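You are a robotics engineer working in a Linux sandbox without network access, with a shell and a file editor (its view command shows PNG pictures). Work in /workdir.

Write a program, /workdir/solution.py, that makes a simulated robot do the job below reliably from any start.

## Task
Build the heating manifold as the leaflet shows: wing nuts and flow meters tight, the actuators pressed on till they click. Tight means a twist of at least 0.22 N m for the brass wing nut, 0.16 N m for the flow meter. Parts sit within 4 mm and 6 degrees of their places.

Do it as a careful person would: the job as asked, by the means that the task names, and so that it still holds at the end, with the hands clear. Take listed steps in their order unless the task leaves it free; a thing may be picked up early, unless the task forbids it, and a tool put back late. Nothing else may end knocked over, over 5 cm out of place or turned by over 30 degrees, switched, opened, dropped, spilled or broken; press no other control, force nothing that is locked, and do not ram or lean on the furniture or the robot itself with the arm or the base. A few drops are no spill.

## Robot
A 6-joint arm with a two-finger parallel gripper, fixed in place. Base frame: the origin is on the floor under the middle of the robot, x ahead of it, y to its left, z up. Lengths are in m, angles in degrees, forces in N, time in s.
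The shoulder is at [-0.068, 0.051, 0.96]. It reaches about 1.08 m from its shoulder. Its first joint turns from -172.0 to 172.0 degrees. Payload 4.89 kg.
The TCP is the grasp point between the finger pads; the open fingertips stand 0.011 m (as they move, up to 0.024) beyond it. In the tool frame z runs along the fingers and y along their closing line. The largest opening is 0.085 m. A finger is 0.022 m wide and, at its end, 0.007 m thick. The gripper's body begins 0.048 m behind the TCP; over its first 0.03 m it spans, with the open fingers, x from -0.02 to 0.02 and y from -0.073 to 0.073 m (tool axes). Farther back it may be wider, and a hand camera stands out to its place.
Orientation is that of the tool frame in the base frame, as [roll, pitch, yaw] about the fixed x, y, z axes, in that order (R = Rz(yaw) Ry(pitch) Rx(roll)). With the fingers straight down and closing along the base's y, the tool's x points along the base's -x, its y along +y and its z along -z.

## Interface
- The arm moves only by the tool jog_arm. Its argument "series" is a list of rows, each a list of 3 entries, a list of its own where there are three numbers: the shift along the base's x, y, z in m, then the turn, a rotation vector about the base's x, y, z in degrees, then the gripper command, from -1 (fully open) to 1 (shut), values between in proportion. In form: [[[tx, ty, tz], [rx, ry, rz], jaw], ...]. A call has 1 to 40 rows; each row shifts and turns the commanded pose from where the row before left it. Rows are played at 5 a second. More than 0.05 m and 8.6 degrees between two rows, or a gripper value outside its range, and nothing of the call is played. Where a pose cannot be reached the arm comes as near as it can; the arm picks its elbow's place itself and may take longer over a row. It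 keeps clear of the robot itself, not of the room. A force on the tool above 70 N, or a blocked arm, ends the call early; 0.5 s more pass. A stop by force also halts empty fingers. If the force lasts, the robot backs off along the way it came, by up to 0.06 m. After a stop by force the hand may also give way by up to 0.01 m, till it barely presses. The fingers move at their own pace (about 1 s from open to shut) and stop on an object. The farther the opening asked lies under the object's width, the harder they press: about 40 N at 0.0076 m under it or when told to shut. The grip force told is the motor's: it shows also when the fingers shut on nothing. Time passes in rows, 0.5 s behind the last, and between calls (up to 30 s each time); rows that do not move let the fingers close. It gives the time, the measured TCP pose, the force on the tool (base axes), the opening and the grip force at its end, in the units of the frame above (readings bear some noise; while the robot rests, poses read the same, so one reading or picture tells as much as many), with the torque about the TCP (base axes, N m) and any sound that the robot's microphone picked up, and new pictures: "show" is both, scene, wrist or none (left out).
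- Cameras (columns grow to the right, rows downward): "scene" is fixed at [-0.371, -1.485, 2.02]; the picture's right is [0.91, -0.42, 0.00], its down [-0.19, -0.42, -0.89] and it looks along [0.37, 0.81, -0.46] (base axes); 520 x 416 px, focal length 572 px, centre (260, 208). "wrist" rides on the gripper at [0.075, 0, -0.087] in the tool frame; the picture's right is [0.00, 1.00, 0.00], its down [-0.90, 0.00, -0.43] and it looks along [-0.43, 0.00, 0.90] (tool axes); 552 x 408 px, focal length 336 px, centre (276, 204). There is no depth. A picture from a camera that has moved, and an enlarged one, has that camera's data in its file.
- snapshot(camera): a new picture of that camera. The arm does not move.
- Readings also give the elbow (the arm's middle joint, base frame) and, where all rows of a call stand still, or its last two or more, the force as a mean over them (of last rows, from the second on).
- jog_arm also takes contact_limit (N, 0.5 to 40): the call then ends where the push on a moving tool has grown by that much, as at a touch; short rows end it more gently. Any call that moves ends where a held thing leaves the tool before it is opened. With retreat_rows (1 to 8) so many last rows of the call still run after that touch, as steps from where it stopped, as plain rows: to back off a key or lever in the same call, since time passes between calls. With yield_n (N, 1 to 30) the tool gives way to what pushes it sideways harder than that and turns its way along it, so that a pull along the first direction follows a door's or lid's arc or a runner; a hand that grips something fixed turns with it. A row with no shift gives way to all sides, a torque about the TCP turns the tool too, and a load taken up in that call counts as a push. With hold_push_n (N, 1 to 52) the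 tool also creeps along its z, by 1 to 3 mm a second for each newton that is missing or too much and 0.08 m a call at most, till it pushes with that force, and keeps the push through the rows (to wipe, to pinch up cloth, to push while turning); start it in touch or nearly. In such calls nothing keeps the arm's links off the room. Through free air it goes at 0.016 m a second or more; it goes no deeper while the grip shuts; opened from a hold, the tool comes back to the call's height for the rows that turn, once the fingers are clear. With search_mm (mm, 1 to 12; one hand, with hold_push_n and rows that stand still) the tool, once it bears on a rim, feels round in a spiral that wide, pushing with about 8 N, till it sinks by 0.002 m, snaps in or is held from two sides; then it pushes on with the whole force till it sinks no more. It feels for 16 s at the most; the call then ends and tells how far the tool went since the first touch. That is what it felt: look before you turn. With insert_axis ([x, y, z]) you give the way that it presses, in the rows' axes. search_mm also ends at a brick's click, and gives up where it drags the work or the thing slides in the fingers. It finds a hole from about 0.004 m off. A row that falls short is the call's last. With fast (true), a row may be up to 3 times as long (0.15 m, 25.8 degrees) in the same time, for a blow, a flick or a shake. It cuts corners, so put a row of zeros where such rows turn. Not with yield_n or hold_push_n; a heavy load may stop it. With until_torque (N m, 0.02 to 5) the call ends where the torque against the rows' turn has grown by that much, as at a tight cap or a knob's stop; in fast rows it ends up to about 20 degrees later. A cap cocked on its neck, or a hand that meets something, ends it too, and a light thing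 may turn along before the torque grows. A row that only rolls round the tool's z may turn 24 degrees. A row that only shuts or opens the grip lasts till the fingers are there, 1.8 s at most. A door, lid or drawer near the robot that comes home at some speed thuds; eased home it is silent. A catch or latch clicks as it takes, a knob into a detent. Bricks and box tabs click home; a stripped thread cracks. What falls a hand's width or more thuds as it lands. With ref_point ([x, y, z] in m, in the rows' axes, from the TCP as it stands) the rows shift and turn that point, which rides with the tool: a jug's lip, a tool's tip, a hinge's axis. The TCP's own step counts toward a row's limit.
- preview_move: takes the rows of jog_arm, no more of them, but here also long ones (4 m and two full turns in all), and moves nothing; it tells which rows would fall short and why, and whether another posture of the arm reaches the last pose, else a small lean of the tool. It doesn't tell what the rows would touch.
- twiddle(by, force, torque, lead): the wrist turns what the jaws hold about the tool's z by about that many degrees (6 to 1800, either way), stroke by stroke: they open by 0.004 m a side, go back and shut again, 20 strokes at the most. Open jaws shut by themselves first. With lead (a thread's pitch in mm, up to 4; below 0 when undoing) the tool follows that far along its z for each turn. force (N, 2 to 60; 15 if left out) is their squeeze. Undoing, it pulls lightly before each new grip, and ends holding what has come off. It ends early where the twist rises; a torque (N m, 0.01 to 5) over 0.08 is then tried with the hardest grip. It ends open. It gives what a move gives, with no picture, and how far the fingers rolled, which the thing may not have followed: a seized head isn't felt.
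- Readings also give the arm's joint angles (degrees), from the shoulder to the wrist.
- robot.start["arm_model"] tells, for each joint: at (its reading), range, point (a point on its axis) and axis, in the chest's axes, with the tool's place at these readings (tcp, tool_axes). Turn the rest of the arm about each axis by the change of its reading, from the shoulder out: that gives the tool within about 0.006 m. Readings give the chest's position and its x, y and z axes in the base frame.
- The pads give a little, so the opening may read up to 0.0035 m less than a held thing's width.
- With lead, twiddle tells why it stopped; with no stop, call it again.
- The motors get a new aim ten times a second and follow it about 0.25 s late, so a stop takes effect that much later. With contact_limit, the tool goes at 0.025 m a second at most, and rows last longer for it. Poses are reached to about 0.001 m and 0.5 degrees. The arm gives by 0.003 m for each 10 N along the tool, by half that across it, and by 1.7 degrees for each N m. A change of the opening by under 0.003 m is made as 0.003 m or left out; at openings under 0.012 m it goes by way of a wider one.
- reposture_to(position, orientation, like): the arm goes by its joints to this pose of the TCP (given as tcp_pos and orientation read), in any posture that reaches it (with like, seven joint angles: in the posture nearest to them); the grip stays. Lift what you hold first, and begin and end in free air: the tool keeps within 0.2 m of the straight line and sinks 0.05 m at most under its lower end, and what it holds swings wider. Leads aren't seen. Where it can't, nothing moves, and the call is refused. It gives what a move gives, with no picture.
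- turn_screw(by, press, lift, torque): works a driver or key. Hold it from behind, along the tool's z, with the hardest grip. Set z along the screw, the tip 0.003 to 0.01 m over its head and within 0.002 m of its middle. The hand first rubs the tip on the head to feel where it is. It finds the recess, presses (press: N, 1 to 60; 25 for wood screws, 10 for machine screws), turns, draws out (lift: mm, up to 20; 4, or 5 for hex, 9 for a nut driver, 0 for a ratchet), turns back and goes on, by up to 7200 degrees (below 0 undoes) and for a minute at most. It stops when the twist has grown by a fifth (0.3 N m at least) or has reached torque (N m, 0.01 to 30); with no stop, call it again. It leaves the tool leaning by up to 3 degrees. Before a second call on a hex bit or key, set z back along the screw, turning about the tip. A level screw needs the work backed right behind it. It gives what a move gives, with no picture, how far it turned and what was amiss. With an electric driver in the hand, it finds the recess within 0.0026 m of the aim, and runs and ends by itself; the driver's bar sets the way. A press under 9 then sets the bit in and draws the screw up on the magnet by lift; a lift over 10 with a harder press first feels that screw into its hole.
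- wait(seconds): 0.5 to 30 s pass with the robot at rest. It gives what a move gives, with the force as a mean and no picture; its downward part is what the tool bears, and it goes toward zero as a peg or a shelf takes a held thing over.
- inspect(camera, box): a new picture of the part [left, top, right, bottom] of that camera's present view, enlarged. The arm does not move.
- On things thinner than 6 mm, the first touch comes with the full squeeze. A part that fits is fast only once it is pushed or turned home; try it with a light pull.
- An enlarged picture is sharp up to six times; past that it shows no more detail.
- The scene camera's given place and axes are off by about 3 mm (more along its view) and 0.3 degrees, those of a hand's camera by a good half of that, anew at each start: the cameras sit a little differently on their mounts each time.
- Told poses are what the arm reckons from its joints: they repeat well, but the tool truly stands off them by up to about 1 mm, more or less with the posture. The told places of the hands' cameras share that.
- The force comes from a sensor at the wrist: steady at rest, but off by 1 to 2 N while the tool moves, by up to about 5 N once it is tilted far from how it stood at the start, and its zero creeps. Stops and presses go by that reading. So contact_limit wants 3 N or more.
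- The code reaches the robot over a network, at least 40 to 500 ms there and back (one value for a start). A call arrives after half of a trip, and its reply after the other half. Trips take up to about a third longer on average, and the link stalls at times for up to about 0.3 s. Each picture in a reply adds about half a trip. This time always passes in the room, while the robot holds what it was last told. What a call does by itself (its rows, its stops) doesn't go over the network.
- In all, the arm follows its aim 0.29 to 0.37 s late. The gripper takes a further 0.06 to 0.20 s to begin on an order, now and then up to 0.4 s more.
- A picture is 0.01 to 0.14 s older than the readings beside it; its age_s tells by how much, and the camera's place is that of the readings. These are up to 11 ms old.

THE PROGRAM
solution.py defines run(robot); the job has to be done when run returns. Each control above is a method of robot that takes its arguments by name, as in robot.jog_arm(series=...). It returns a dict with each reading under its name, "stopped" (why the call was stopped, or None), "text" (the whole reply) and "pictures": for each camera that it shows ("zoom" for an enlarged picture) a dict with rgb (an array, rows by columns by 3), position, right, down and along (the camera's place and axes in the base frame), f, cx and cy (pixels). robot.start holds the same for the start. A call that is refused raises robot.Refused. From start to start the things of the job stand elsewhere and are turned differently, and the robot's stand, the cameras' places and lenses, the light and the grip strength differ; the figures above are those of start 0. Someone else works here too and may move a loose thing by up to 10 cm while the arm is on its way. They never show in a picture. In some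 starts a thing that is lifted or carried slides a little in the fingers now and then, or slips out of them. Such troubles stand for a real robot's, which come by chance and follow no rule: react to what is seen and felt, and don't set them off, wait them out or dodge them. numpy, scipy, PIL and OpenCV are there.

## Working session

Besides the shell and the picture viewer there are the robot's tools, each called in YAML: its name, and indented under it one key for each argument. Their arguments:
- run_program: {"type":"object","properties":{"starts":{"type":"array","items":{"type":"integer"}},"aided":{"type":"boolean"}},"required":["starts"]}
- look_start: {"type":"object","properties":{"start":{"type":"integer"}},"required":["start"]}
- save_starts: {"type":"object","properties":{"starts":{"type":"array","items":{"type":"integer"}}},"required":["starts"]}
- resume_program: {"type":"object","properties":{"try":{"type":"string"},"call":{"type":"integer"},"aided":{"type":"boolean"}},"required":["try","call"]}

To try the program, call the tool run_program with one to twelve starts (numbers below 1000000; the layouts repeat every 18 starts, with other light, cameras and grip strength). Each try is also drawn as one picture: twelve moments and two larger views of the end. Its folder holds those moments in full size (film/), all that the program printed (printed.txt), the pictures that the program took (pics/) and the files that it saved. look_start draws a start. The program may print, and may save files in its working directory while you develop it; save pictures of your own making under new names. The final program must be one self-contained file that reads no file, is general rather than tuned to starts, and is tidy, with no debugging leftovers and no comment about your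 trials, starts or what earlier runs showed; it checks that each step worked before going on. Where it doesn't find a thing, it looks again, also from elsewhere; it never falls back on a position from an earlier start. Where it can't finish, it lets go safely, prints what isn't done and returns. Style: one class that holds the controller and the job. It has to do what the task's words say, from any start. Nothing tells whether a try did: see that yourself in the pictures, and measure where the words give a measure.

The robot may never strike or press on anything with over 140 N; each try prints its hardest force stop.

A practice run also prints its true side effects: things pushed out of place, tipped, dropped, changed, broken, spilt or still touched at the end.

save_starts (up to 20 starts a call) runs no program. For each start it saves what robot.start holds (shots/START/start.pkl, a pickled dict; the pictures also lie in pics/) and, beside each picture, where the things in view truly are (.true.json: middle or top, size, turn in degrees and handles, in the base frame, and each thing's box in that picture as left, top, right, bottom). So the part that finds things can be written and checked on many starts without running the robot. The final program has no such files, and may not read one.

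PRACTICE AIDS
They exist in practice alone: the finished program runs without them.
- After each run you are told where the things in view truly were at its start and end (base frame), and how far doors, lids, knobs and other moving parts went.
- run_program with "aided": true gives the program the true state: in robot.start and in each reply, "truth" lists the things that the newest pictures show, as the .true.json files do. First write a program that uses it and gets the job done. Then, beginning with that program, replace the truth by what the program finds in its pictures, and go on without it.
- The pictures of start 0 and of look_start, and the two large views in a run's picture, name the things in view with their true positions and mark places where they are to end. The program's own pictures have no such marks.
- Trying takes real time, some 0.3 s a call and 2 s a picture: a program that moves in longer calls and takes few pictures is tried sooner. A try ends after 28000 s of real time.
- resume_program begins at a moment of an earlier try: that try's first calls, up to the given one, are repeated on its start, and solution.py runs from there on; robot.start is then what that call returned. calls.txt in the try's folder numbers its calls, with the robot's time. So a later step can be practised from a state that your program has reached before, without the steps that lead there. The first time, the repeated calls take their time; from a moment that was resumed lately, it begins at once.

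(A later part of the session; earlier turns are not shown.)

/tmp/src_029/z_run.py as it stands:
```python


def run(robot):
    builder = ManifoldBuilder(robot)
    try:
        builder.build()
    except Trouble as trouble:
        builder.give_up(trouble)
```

View /workdir/pics/a.png

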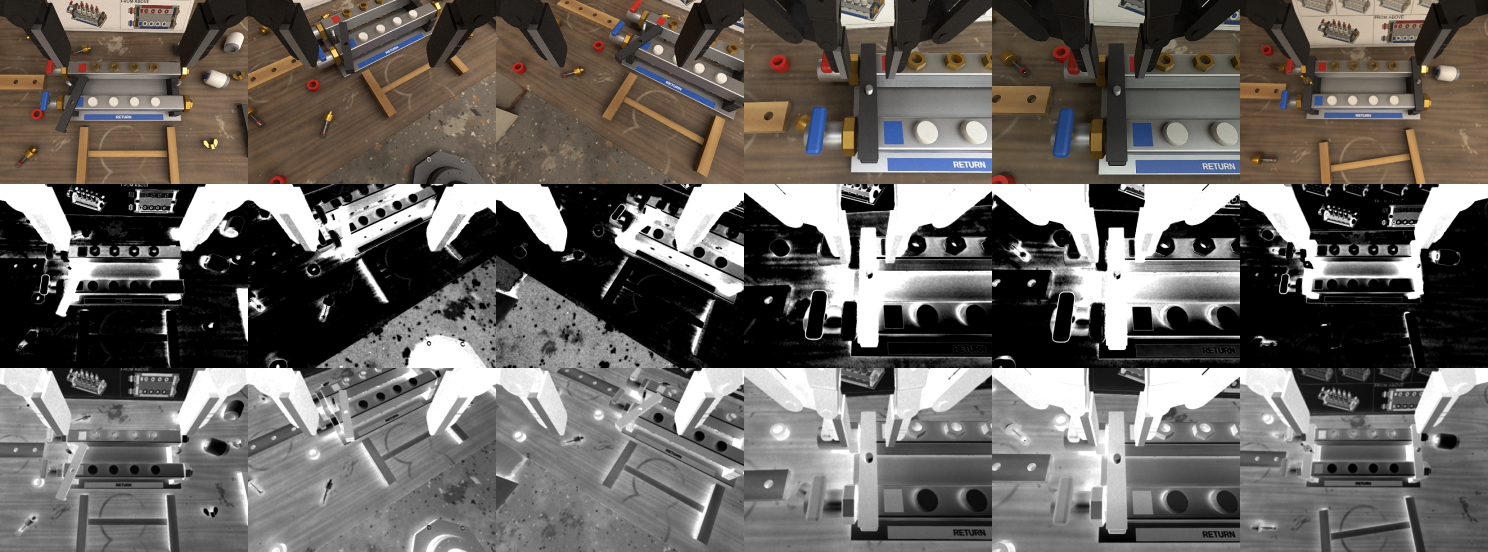

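View /workdir/pics/stray.png

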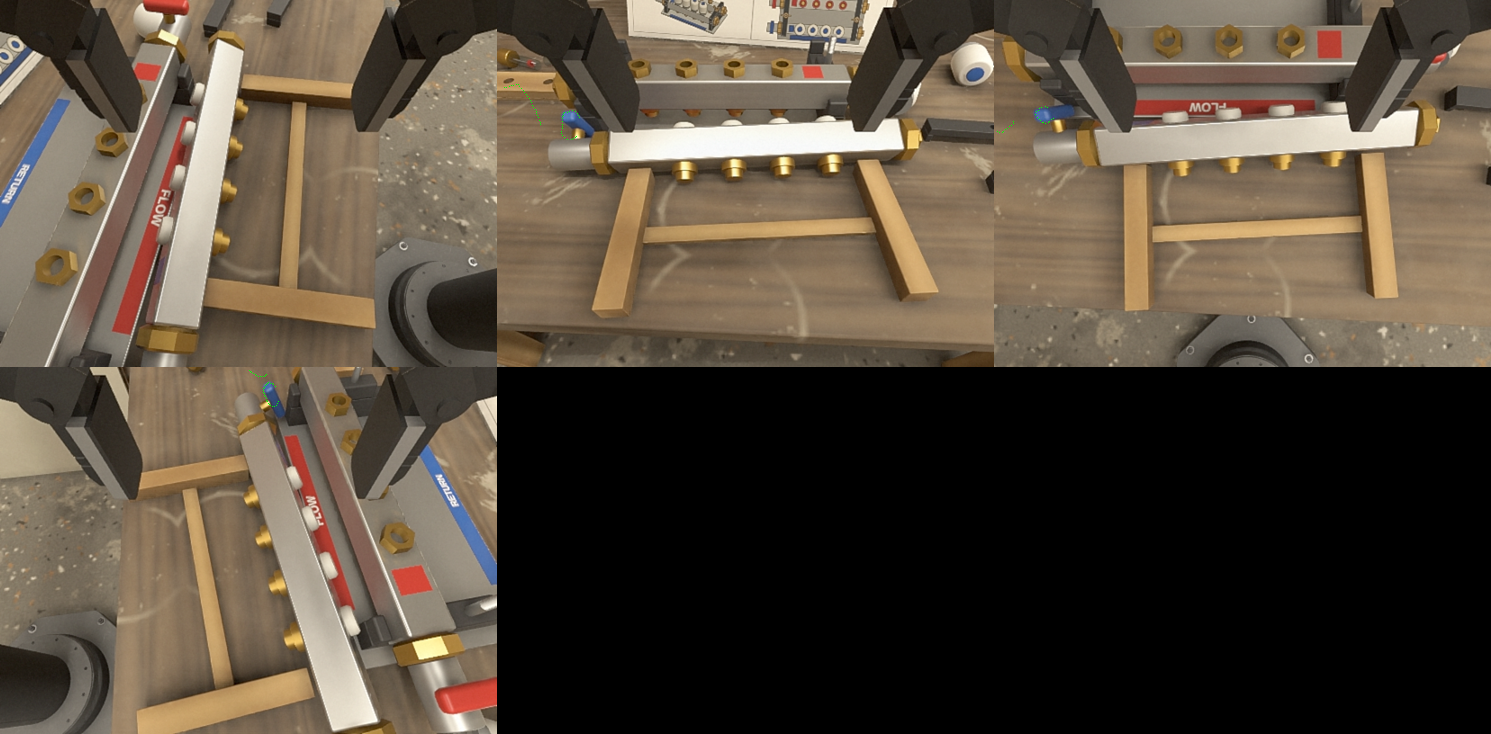

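```bash
cd /workdir && wc -l src/*.py && cat mk.py && cat hooks.py && cat body.py && cat body3.py
```

```text
   140 src/a_geometry.py
   180 src/b_shapes.py
   155 src/c_vision.py
   296 src/d_search.py
   220 src/e_arm.py
   226 src/f_grips.py
   856 src/g_job.py
     8 src/z_run.py
  2081 total
# mk.py [body.py] -> solution.py ; body files add dev hooks and define run()
import sys,glob
s=''.join(open(f).read() for f in sorted(glob.glob('/workdir/src/[a-y]_*.py')))
if len(sys.argv)>1:
    s+=open('/workdir/hooks.py').read()+open(sys.argv[1]).read()
    if len(sys.argv)>2:
        import base64; s+='\nSTATE=%r\n'%base64.b64encode(open(sys.argv[2],'rb').read())
else: s+=open('/workdir/src/z_run.py').read()
open('/workdir/solution.py','w').write(s); compile(s,'solution.py','exec')

import pickle,base64,time
np.set_printoptions(precision=2,suppress=True,linewidth=170)
NAMES={'manifold frame':'frame','flow bar':'flow bar','return bar':'return bar','bar clamp':'clamp','lock ring':'ring','brass wing nut':'nut','flow meter':'meter','valve actuator':'actuator'}
class Spy:
    def __init__(s,r): s.r=r; s.n=0; s.start=r.start; s.Refused=r.Refused; s.log=open('log.txt','w')
    def __getattr__(s,k):
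        f=getattr(s.r,k)
        def g(**a):
            s.n+=1; out=f(**a)
            rows=a.get('series'); b={k:v for k,v in a.items() if k!='series'}
            if rows: b['rows']=len(rows); b['d']=np.sum([r[0] for r in rows],0)*1e3; b['r']=np.sum([r[1] for r in rows],0); b['jaw']=round(rows[-1][2],2)
            s.log.write(f"{s.n} {k} {b}\n    -> "+' | '.join(l for l in out['text'].split('\n') if not l.startswith(('chest','elbow')))+'\n'); s.log.flush()
            return out
        return g
def dump_view(v,name):
    cv2.imwrite(name+'.png',v.rgb[:,:,::-1])
    pickle.dump(dict(tool=v.tool,pose=v.pose,f=v.f,centre=v.centre,rgb=v.rgb,opening=v.opening,bench=v.bench),open(name+'.pkl','wb'))
def overlay(v,items,name,others=()):
    im=(255*(v.rgb[:,:,::-1]/255.)**.8).astype(np.uint8)
    for solids,where in items:
        if any(s.colour in v.maps for s in solids):
            for p in outline(v,solids,where,others,count=700)[1]: im[min(int(p[1]),im.shape[0]-1),min(int(p[0]),im.shape[1]-1)]=(0,255,0)
    cv2.imwrite(name+'.png',im[::-1,::-1])
class Dev(ManifoldBuilder):
    def __init__(s,robot):
        super().__init__(Spy(robot)); s.out=open('notes.txt','w')
        if 'STATE' in globals():
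            s.__dict__.update(pickle.loads(base64.b64decode(STATE))); s.reading=robot.start; s.robot.n=s.calls
            for t in s.things: t.__dict__.setdefault('stray',t.name in SMALL and t.seat is None and not is_down(t.name,t.pose))
    def view_of(s,picture,*a,**k):
        v=super().view_of(picture,*a,**k); v.opening=s.reading['opening']; v.bench=s.bench_colour; v.n=s.robot.n
        pickle.dump(dict(tool=v.tool,pose=v.pose,f=v.f,centre=v.centre,rgb=v.rgb,opening=v.opening,bench=v.bench,scene=[(t.name,t.pose,t.seat) for t in s.things if t is not s.held],truth=s.reading.get('truth'),held=s.held and (s.held.name,s.inside,s.grip,s.downward,s.sighted)),open('v%03d.pkl'%s.robot.n,'wb')); return v
    def checkpoint(s):
        s.calls=s.robot.n
        pickle.dump({k:v for k,v in s.__dict__.items() if k not in('robot','reading','out','rng')},open('state%03d.pkl'%s.robot.n,'wb'))
    def note(s,*a,view=None,things=(),solids=None,end='\n'):
        f=lambda x:'%.2f'%x if isinstance(x,float) else np.array2string(x,precision=1,suppress_small=True) if isinstance(x,np.ndarray) else str(x)
        line=('%d t%d '%(s.robot.n,s.reading['time']) if end=='\n' else '')+' '.join(map(f,a)); s.out.write(line+end); s.out.flush()
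        if a[0] in ('GAVEUP',): print(line[:90])
        if view is not None and s.reading.get('truth'):
            items=things or [('frame',s.frame.pose)]
            if things and s.held: items=[(s.held.name,view.tool@s.inside)]
            for n,w in items:
                c=apply(w,KINDS[n].corners); c=(c.min(0)+c.max(0))/2 if 'bar' not in n else None
                c=middle_of(n,w)
                d=[np.array(q['centre'])-c for q in s.reading['truth'] if NAMES.get(q['name'])==n]
                if d: s.out.write('      truth-est %s %s\n'%(n,(min(d,key=np.linalg.norm)*1e3).round(1)))
        if view is not None: overlay(view,solids or [(KINDS[n].solids,w) for n,w in things],('b%03d' if solids else 'o%03d')%view.n)
def run(robot):
    b=Dev(robot)
    try: b.build(); print('DONE')
    except Exception as e:
        import traceback; b.out.write(traceback.format_exc()); b.out.flush(); print('EXC',repr(e)[:150])
class Dropper(Dev):
    def travel(s,goal,opening=0.0):
        if s.held and s.held.name in DROPS and np.linalg.norm(flat((goal-s.tool)[:3,3]))>.06 and s.drops<1 and s.rng.random()<DROPS[s.held.name]:
            way=s.way_to(goal,opening)
            if way:
                s.drops+=1; n=len(way); k=int(n*s.rng.uniform(0 if s.rng.random()<.5 else .66,.97)); way=(way+way[-1:]*3)[:k+3]
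                s.play(way,[0.0]*k+[s.grip.width+.012]*3)
                s.note('DROP',s.held.name,'%d/%d'%(k,n),apply(inverse(s.frame.pose),middle_of(s.held.name,way[k]@s.inside))/MM)
                raise Trouble('dropped')
        super().travel(goal,opening)
    def persist(s,names,action):
        s.drops=0
        try: super().persist(names,action)
        except Trouble as t:
            s.note('GAVEUP',names[0],t); s.lost+=1
            if names[0] in BARS or s.lost>2: raise
            s.free_hand()
    def open_seats(s):
        for n,i in super().open_seats():
            need={'nut':'clamp','ring':'meter'}.get(n)
            if not need or s.seated(need,i): yield n,i
DROPS={'clamp':.25,'nut':.4,'meter':.3,'ring':.3,'actuator':.3}
def run(robot):
    b=Dropper(robot); b.lost=0; b.rng=np.random.default_rng(int(np.asarray(robot.start['pictures']['scene']['rgb']).sum()))
    try: b.build(); print('DONE')
    except Exception as e:
        import traceback; b.out.write(traceback.format_exc()); b.out.flush(); print('EXC',repr(e)[:150])
```

```bash
cd /workdir && cat src/a_geometry.py src/b_shapes.py
```

```text
"""Builds the heating manifold of the leaflet with one arm and its wrist camera.

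Every part is a set of coloured convex solids. The same shapes are fitted to the
pictures and used to plan grips that keep the hand clear of everything else.
Poses are 4 x 4 matrices in metres; the shapes are written in millimetres.
"""
import collections
import contextlib
import functools
import itertools
from types import SimpleNamespace

import cv2
import numpy as np
from scipy.ndimage import map_coordinates, maximum_filter1d
from scipy.sparse.csgraph import shortest_path
from scipy.spatial import ConvexHull
from scipy.spatial.distance import cdist
from scipy.spatial.transform import Rotation

MM = 0.001
X, Y, Z = np.eye(3)
BENCH = 0.74


# ------------------------------------------------------------------- geometry

def unit(v):
    return v / np.linalg.norm(v, axis=-1, keepdims=True)


def spin(axis, degrees):
    return Rotation.from_rotvec(np.radians(degrees) * np.asarray(axis, float)).as_matrix()


def pose(position=(0, 0, 0), rotation=np.eye(3)):
    result = np.eye(4)
    result[:3, :3], result[:3, 3] = rotation, position
    return result


def inverse(p):
    return pose(-p[:3, :3].T @ p[:3, 3], p[:3, :3].T)


def apply(p, points):
    return np.asarray(points) @ p[:3, :3].T + p[:3, 3]


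def shifted(p, shift):
    return pose(p[:3, 3] + shift, p[:3, :3])


def turn_between(a, b):
    """The rotation vector, in degrees, that takes pose a to pose b."""
    return Rotation.from_matrix(b[:3, :3] @ a[:3, :3].T).as_rotvec(degrees=True)


def angle(a, b):
    return np.degrees(np.arccos(np.clip(unit(a) @ unit(b), -1, 1)))


def heading(v):
    return np.degrees(np.arctan2(v[1], v[0]))


def toward(degrees):
    return spin(Z, degrees) @ X


def flat(v):
    return np.asarray(v) * (1, 1, 0)


def ramp(x, low, high):
    return np.clip((x - low) / (high - low), 0, 1)


def solid(points, colour):
    """A convex solid with its face planes, and its edges with the normals beside each."""
    hull = ConvexHull(np.asarray(points, float) * MM)
    edges = []
    for i, neighbours in enumerate(hull.neighbors):
        for k, j in enumerate(neighbours):
            normals = hull.equations[[i, j], :3]
            if i < j and normals[0] @ normals[1] < 0.99999:
                edges.append([*hull.points[np.delete(hull.simplices[i], k)], *normals])
    corners = hull.points[hull.vertices]
    centre = (corners.min(0) + corners.max(0)) / 2
    return SimpleNamespace(
        colour=colour, corners=corners, edges=np.array(edges), centre=centre,
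        radius=np.linalg.norm(corners - centre, axis=1).max(),
        planes=np.unique(hull.equations.round(7) + 0.0, axis=0))


def carried(solids, where):
    """The solids as they stand at a pose."""
    turn, moved = where[:3, :3].T, []
    for s in solids:
        normals = s.planes[:, :3] @ turn
        moved.append(SimpleNamespace(
            colour=s.colour, radius=s.radius, corners=apply(where, s.corners), centre=apply(where, s.centre),
            edges=np.concatenate([apply(where, s.edges[:, :2]), s.edges[:, 2:] @ turn], axis=1),
            planes=np.c_[normals, s.planes[:, 3] - normals @ where[:3, 3]]))
    return moved


def box(xs, ys, zs, colour, bevel=0.0):
    corners = np.array(list(itertools.product(xs, ys, zs)), float)
    inward = np.sign(corners.mean(0) - corners) * bevel
    return solid(np.vstack([corners + inward * (1 - axis) for axis in np.eye(3)]), colour)


def lathe(profile, colour, sides=24, at=(0, 0, 0), axes=np.eye(3), phase=0.0):
    """A turned solid from its (radius, height) pairs."""
    turns = np.radians(phase + np.arange(sides) * 360 / sides)
    points = [(r * np.cos(t), r * np.sin(t), z) for r, z in profile for t in turns]
    return solid(np.array(points) @ axes.T + at, colour)


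def rod(radius, bottom, top, colour, **how):
    return lathe([(radius, bottom), (radius, top)], colour, **how)


def first_hit(eye, rays, scene):
    """The depth at which each ray first meets the (solids, pose) pairs, and the colour there."""
    depth, colour = np.full(len(rays), np.inf), np.full(len(rays), "", dtype="U8")
    for solids, where in scene:
        start, ways = (eye - where[:3, 3]) @ where[:3, :3], rays @ where[:3, :3]
        solids = [s for s in solids if s.colour != "glass"]
        offsets = np.array([s.centre for s in solids]) - start
        passing = (offsets @ ways.T) ** 2 > (np.sum(offsets ** 2, 1) - [s.radius ** 2 for s in solids])[:, None]
        for k in np.flatnonzero(passing.any(1)):
            near, planes = np.flatnonzero(passing[k]), solids[k].planes
            slope = planes[:, :3] @ ways[near].T + 1e-12
            reach = -(planes[:, :3] @ start + planes[:, 3])[:, None] / slope
            enter = np.where(slope < 0, reach, 0).max(0)
            hit = (enter < np.where(slope > 0, reach, np.inf).min(0)) & (enter < depth[near])
            depth[near[hit]], colour[near[hit]] = enter[hit], solids[k].colour
    return depth, colour


# --------------------------------------------------------------------- shapes

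SIDES = (-1, 1)
ALONG_X = np.c_[Y, Z, X]
STUDS = (-135, 135)
PORTS = (-75, -25, 25, 75)
HOLES = (-82.5, -27.5, 27.5, 82.5)


def frame_shape():
    solids = [box((-160, 160), (-85, 85), (0, 6.5), "steel"),
              box((-109.6, 109.6), (67.5, 82.7), (6.5, 6.8), "red"),
              box((-109.6, 109.6), (-82.7, -67.5), (6.5, 6.8), "blue")]
    for x in STUDS:
        xs = (x - 10, x + 10)
        solids += [box(xs, (-73.7, 73.7), (6.5, 34), "dark", 0.3), rod(4, 52, 88.7, "light", sides=12, at=(x, 0, 0))]
        solids += [box(xs, ys, (34, 52), "dark", 1.2) for ys in ((-73.7, -64.2), (-26, 26), (64.2, 73.7))]
    return solids


def bar_shape(colour):
    lengthwise = {"at": (0, 0, 18), "axes": ALONG_X}
    solids = [box((-148, 148), (-18, 18), (0, 36), "steel", 1.5),
              box((-117.8, -98.5), (-11.65, 11.65), (36, 36.2), colour),
              box((-191.2, -178.7), (-22.5, 22.5), (44.5, 56.5), colour, 2.5),
              rod(15, -205, -161.7, "steel", sides=12, **lengthwise),
              rod(10.3, 161.7, 171, "brass", sides=6, **lengthwise)]
    solids += [rod(22, 148 * k, 161.7 * k, "brass", sides=8, **lengthwise) for k in SIDES]
    for x in PORTS:
        solids += [rod(radius, bottom, top, "brass", sides=8, at=(x, 0, 0)) for radius, bottom, top in ((9.5, -8, 0), (6.3, -16, -8))]
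        if colour == "red":
            solids += [rod(11.6, 36, 44.75, "brass", sides=6, at=(x, 0, 0), phase=30),
                       rod(6.5, 44.75, 44.9, "bore", sides=12, at=(x, 0, 0))]
        else:
            solids.append(rod(11.1, 36, 43.4, "light", at=(x, 0, 0)))
    return solids


def clamp_shape():
    return [box((-9.7, 9.7), (-70.6, 70.6), (10, 20), "black"), rod(5, 20, 20.1, "dark", sides=16),
            *(box((-9.7, 9.7), (65 * k, 70.6 * k), (0, 10), "black") for k in SIDES)]


def nut_shape():
    wing = [(7.2, 2.5), (12, 4.2), (19.3, 14), (18.6, 20.2), (17, 22), (14.3, 22.5), (10.5, 21.4), (6.5, 11.5)]
    return [rod(8.32, 0, 11.05, "brass"),
            *(solid([(k * r, j * 1.74, z) for r, z in wing for j in SIDES], "brass") for k in SIDES)]


def meter_shape():
    return [lathe([(4.94, 0), (5.94, 1), (5.94, 8.5)], "brass", 12),
            lathe([(12.4, 8.5), (12.9, 9), (12.9, 22.8), (12.4, 23.3)], "brass", 12),
            rod(7.5, 23.3, 64, "glass", sides=12), rod(4.9, 50.3, 53.9, "pink", sides=12)]


def actuator_shape():
    return [rod(19.07, 0, 8.8, "grey"), rod(9.65, 52.7, 56, "blue"),
            lathe([(18.8, 8.8), (21.45, 11.8), (21.45, 46), (18.3, 52), (17.4, 52.7)], "white")]


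def timber_shape():
    return [box((-104.6, 104.6), (-8.2, 8.2), (0, 5.5), "wood"),
            *(box((104.6 * k, 125.6 * k), (-67.5, 67.5), (0, 20), "wood") for k in SIDES)]


def holder_shape():
    return [box((-107.7, 107.7), (-22.6, 22.6), (0, 15), "wood"),
            *(rod(6.6, 15, 15.1, "dark", sides=12, at=(x, 0, 0)) for x in HOLES)]


def leaflet_shape():
    return [solid([(x, y + k, z) for x in (-210, 210) for y, z in ((0, 0), (135, 265)) for k in (0, 3)], "white"),
            box((-210, 210), (3, 190), (0, 1), "paper")]


def carton_shape():
    return [box((-70, 70), (-50, 50), (0, 89), "card"), box((-70, 70), (-19.4, 19.4), (89, 89.2), "blue"),
            *(box((-70, 70), (50 * k, 50.2 * k), (27.5, 62.3), "blue") for k in SIDES)]


def resting(middle, tilt=0.0, axis=X):
    """How a thing rests: tilted about an axis, its point (0, 0, middle[0]) at the height middle[1]."""
    rotation = spin(axis, tilt)
    return pose((Z * middle[1] - rotation @ Z * middle[0]) * MM, rotation)


def grounded(name, where):
    """How a thing rests if it keeps the tilt that it has at a pose."""
    return pose(-Z * (KINDS[name].corners @ where[2, :3]).min(), where[:3, :3])


def as_resting(name, where):
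    """Of the poses that a thing's symmetry makes the same, the one that is most like its ways of resting."""
    twins = (where @ pose(rotation=spin(Z, a)) for a in range(0, 360, KINDS[name].symmetry or 1))
    return max(twins, key=lambda twin: sum(twin[2, :3] @ rest[2, :3] for rest in KINDS[name].rests))


def kind(solids, key, rests, count=1, symmetry=360):
    """key: the colour that gives it away. symmetry: the turn about its z that changes nothing."""
    return SimpleNamespace(solids=solids, key=key, rests=rests, count=count, symmetry=symmetry,
                           corners=np.vstack([s.corners for s in solids]))


UPRIGHT = np.eye(4)
KINDS = {
    "frame": kind(frame_shape(), "blue", [UPRIGHT]),
    "flow bar": kind(bar_shape("red"), "red", [resting((0, 20))]),
    "return bar": kind(bar_shape("blue"), "blue", [resting((0, 20))]),
    "timber": kind(timber_shape(), "wood", [UPRIGHT], symmetry=180),
    "leaflet": kind(leaflet_shape(), "white", [UPRIGHT]),
    "carton": kind(carton_shape(), "blue", [UPRIGHT], symmetry=180),
    "holder": kind(holder_shape(), "wood", [UPRIGHT], symmetry=180),
    "actuator": kind(actuator_shape(), "white", [resting((28, 21.5), 90), UPRIGHT], 4, 0),
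    "clamp": kind(clamp_shape(), "black", [UPRIGHT, resting((10, 9.7), 90, Y), resting((10, 10), 180, Y)], 2, 180),
    "ring": kind([rod(14.5, 0, 15, "red", sides=16)], "red", [UPRIGHT, resting((7.5, 14.3), 90)], 4, 0),
    "meter": kind(meter_shape(), "brass", [resting((16, 13.8), 98), UPRIGHT], 4, 0),
    "nut": kind(nut_shape(), "brass", [resting((11, 8.4), 90), UPRIGHT], 2, 180),
}


def seats(base, places, rim, rest, lean):
    """Where a kind of part belongs on its base. It meets its mate at the height rim and drops on to the height rest."""
    return SimpleNamespace(base=base, places=np.array(places) * MM, rim=rim * MM, rest=rest * MM, lean=lean)


# A lying nut may roll till a wing tip meets the bench, or tip over onto the tops of its wings.
NUT_ROLL = 20
NUT_LIES = [*(resting((11, 8.4), 90) @ pose(rotation=spin(Z, roll)) for roll in (0, -NUT_ROLL, NUT_ROLL)), resting((11, 7.2), 119)]
MOST_LEAN = 62
BARS, SMALL = ("flow bar", "return bar"), ("clamp", "nut", "meter", "ring", "actuator")

# The leaflet's steps, in their order. lean: the most degrees that the hand may lean there.
STEPS = {
    "flow bar": seats("frame", [(0, 45, 34)], 18, 0, 5),
    "return bar": seats("frame", [(0, -45, 34)], 18, 0, 5),
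    "clamp": seats("frame", [(x, 0, 60) for x in STUDS], 18.7, 0, 25),
    "nut": seats("frame", [(x, 0, 80) for x in STUDS], 9, 6.2, MOST_LEAN),
    "meter": seats("flow bar", [(x, 0, 37.2) for x in PORTS], 7.5, 4.8, MOST_LEAN),
    "ring": seats("flow bar", [(x, 0, 60.5) for x in PORTS], 40.7, 0, 35),
    "actuator": seats("return bar", [(x, 0, 36) for x in PORTS], 7.4, 1.7, MOST_LEAN),
}

# How a part may be put down to be taken anew, the handiest first: its way of resting,
# and the degrees by which it is still tipped when the fingers let it drop into that.
STOPOVERS = {
    "flow bar": ((0, 30), (0, -30), (0, 36), (0, -36), (0, 0)),
    "return bar": ((0, 30), (0, -30), (0, 36), (0, -36), (0, 0)),
    "clamp": ((0, 0), (0, 45), (0, 60), (1, 0), (2, 0)),
    "nut": ((1, 0), (1, 31), (0, 0), (0, 40)),
    "meter": ((0, 0),),
    "ring": ((0, 0), (1, 0)),
    "actuator": ((1, 0), (0, 0)),
}

# The degrees from the rim to the seat; the twist to give, in N m; where the fingertips pinch, and how wide.
THREADS = {
    "nut": SimpleNamespace(degrees=2100, twist=0.34, tips=5 * MM, width=38.3 * MM),
    "meter": SimpleNamespace(degrees=1060, twist=0.26, tips=11 * MM, width=25.4 * MM),
}


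def tip_reach(opening):
    """How far the fingertips stand beyond the TCP."""
    return (11 + 57.1 * (np.sqrt(1 - (opening / MM / 114.2 - 0.103) ** 2) - 0.767)) * MM


@functools.lru_cache(maxsize=None)
def hand_shape(opening_mm):
    """The gripper, its camera and the last arm link, in the tool frame."""
    w, tip = opening_mm / 2, tip_reach(opening_mm * MM) / MM
    finger = [[(11, w, tip), (11, w + 7, tip), (11, w, tip - 38), (11, w + 7, tip - 38)],
              [(8, w + 7, tip - 5), (8, w + 13, tip - 7), (13, w + 7, tip - 38), (13, w + 15, tip - 36)],
              [(19, w + 3, tip - 41), (19, w + 12, tip - 40), (19, w + 14, tip - 46), (19, 20, -80), (19, 8, -76)],
              [(14, w + 7, tip - 38), (14, w + 29, tip - 44), (14, w + 32, tip - 51),
               (14, 67, -66), (14, 66, -92), (14, 30, -92)]]
    solids = [solid([(i * x, k * y, z) for x, y, z in part for i in SIDES], "hand") for part in finger for k in SIDES]
    return solids + [box((-21, 21), (-42, 42), (-96, -56), "hand"), rod(40, -242, -94, "hand", sides=12),
                     box((-58, -30), (-17, 17), (-120, -78), "hand"), box((30, 96), (-17, 17), (-135, -79), "lens")]
```

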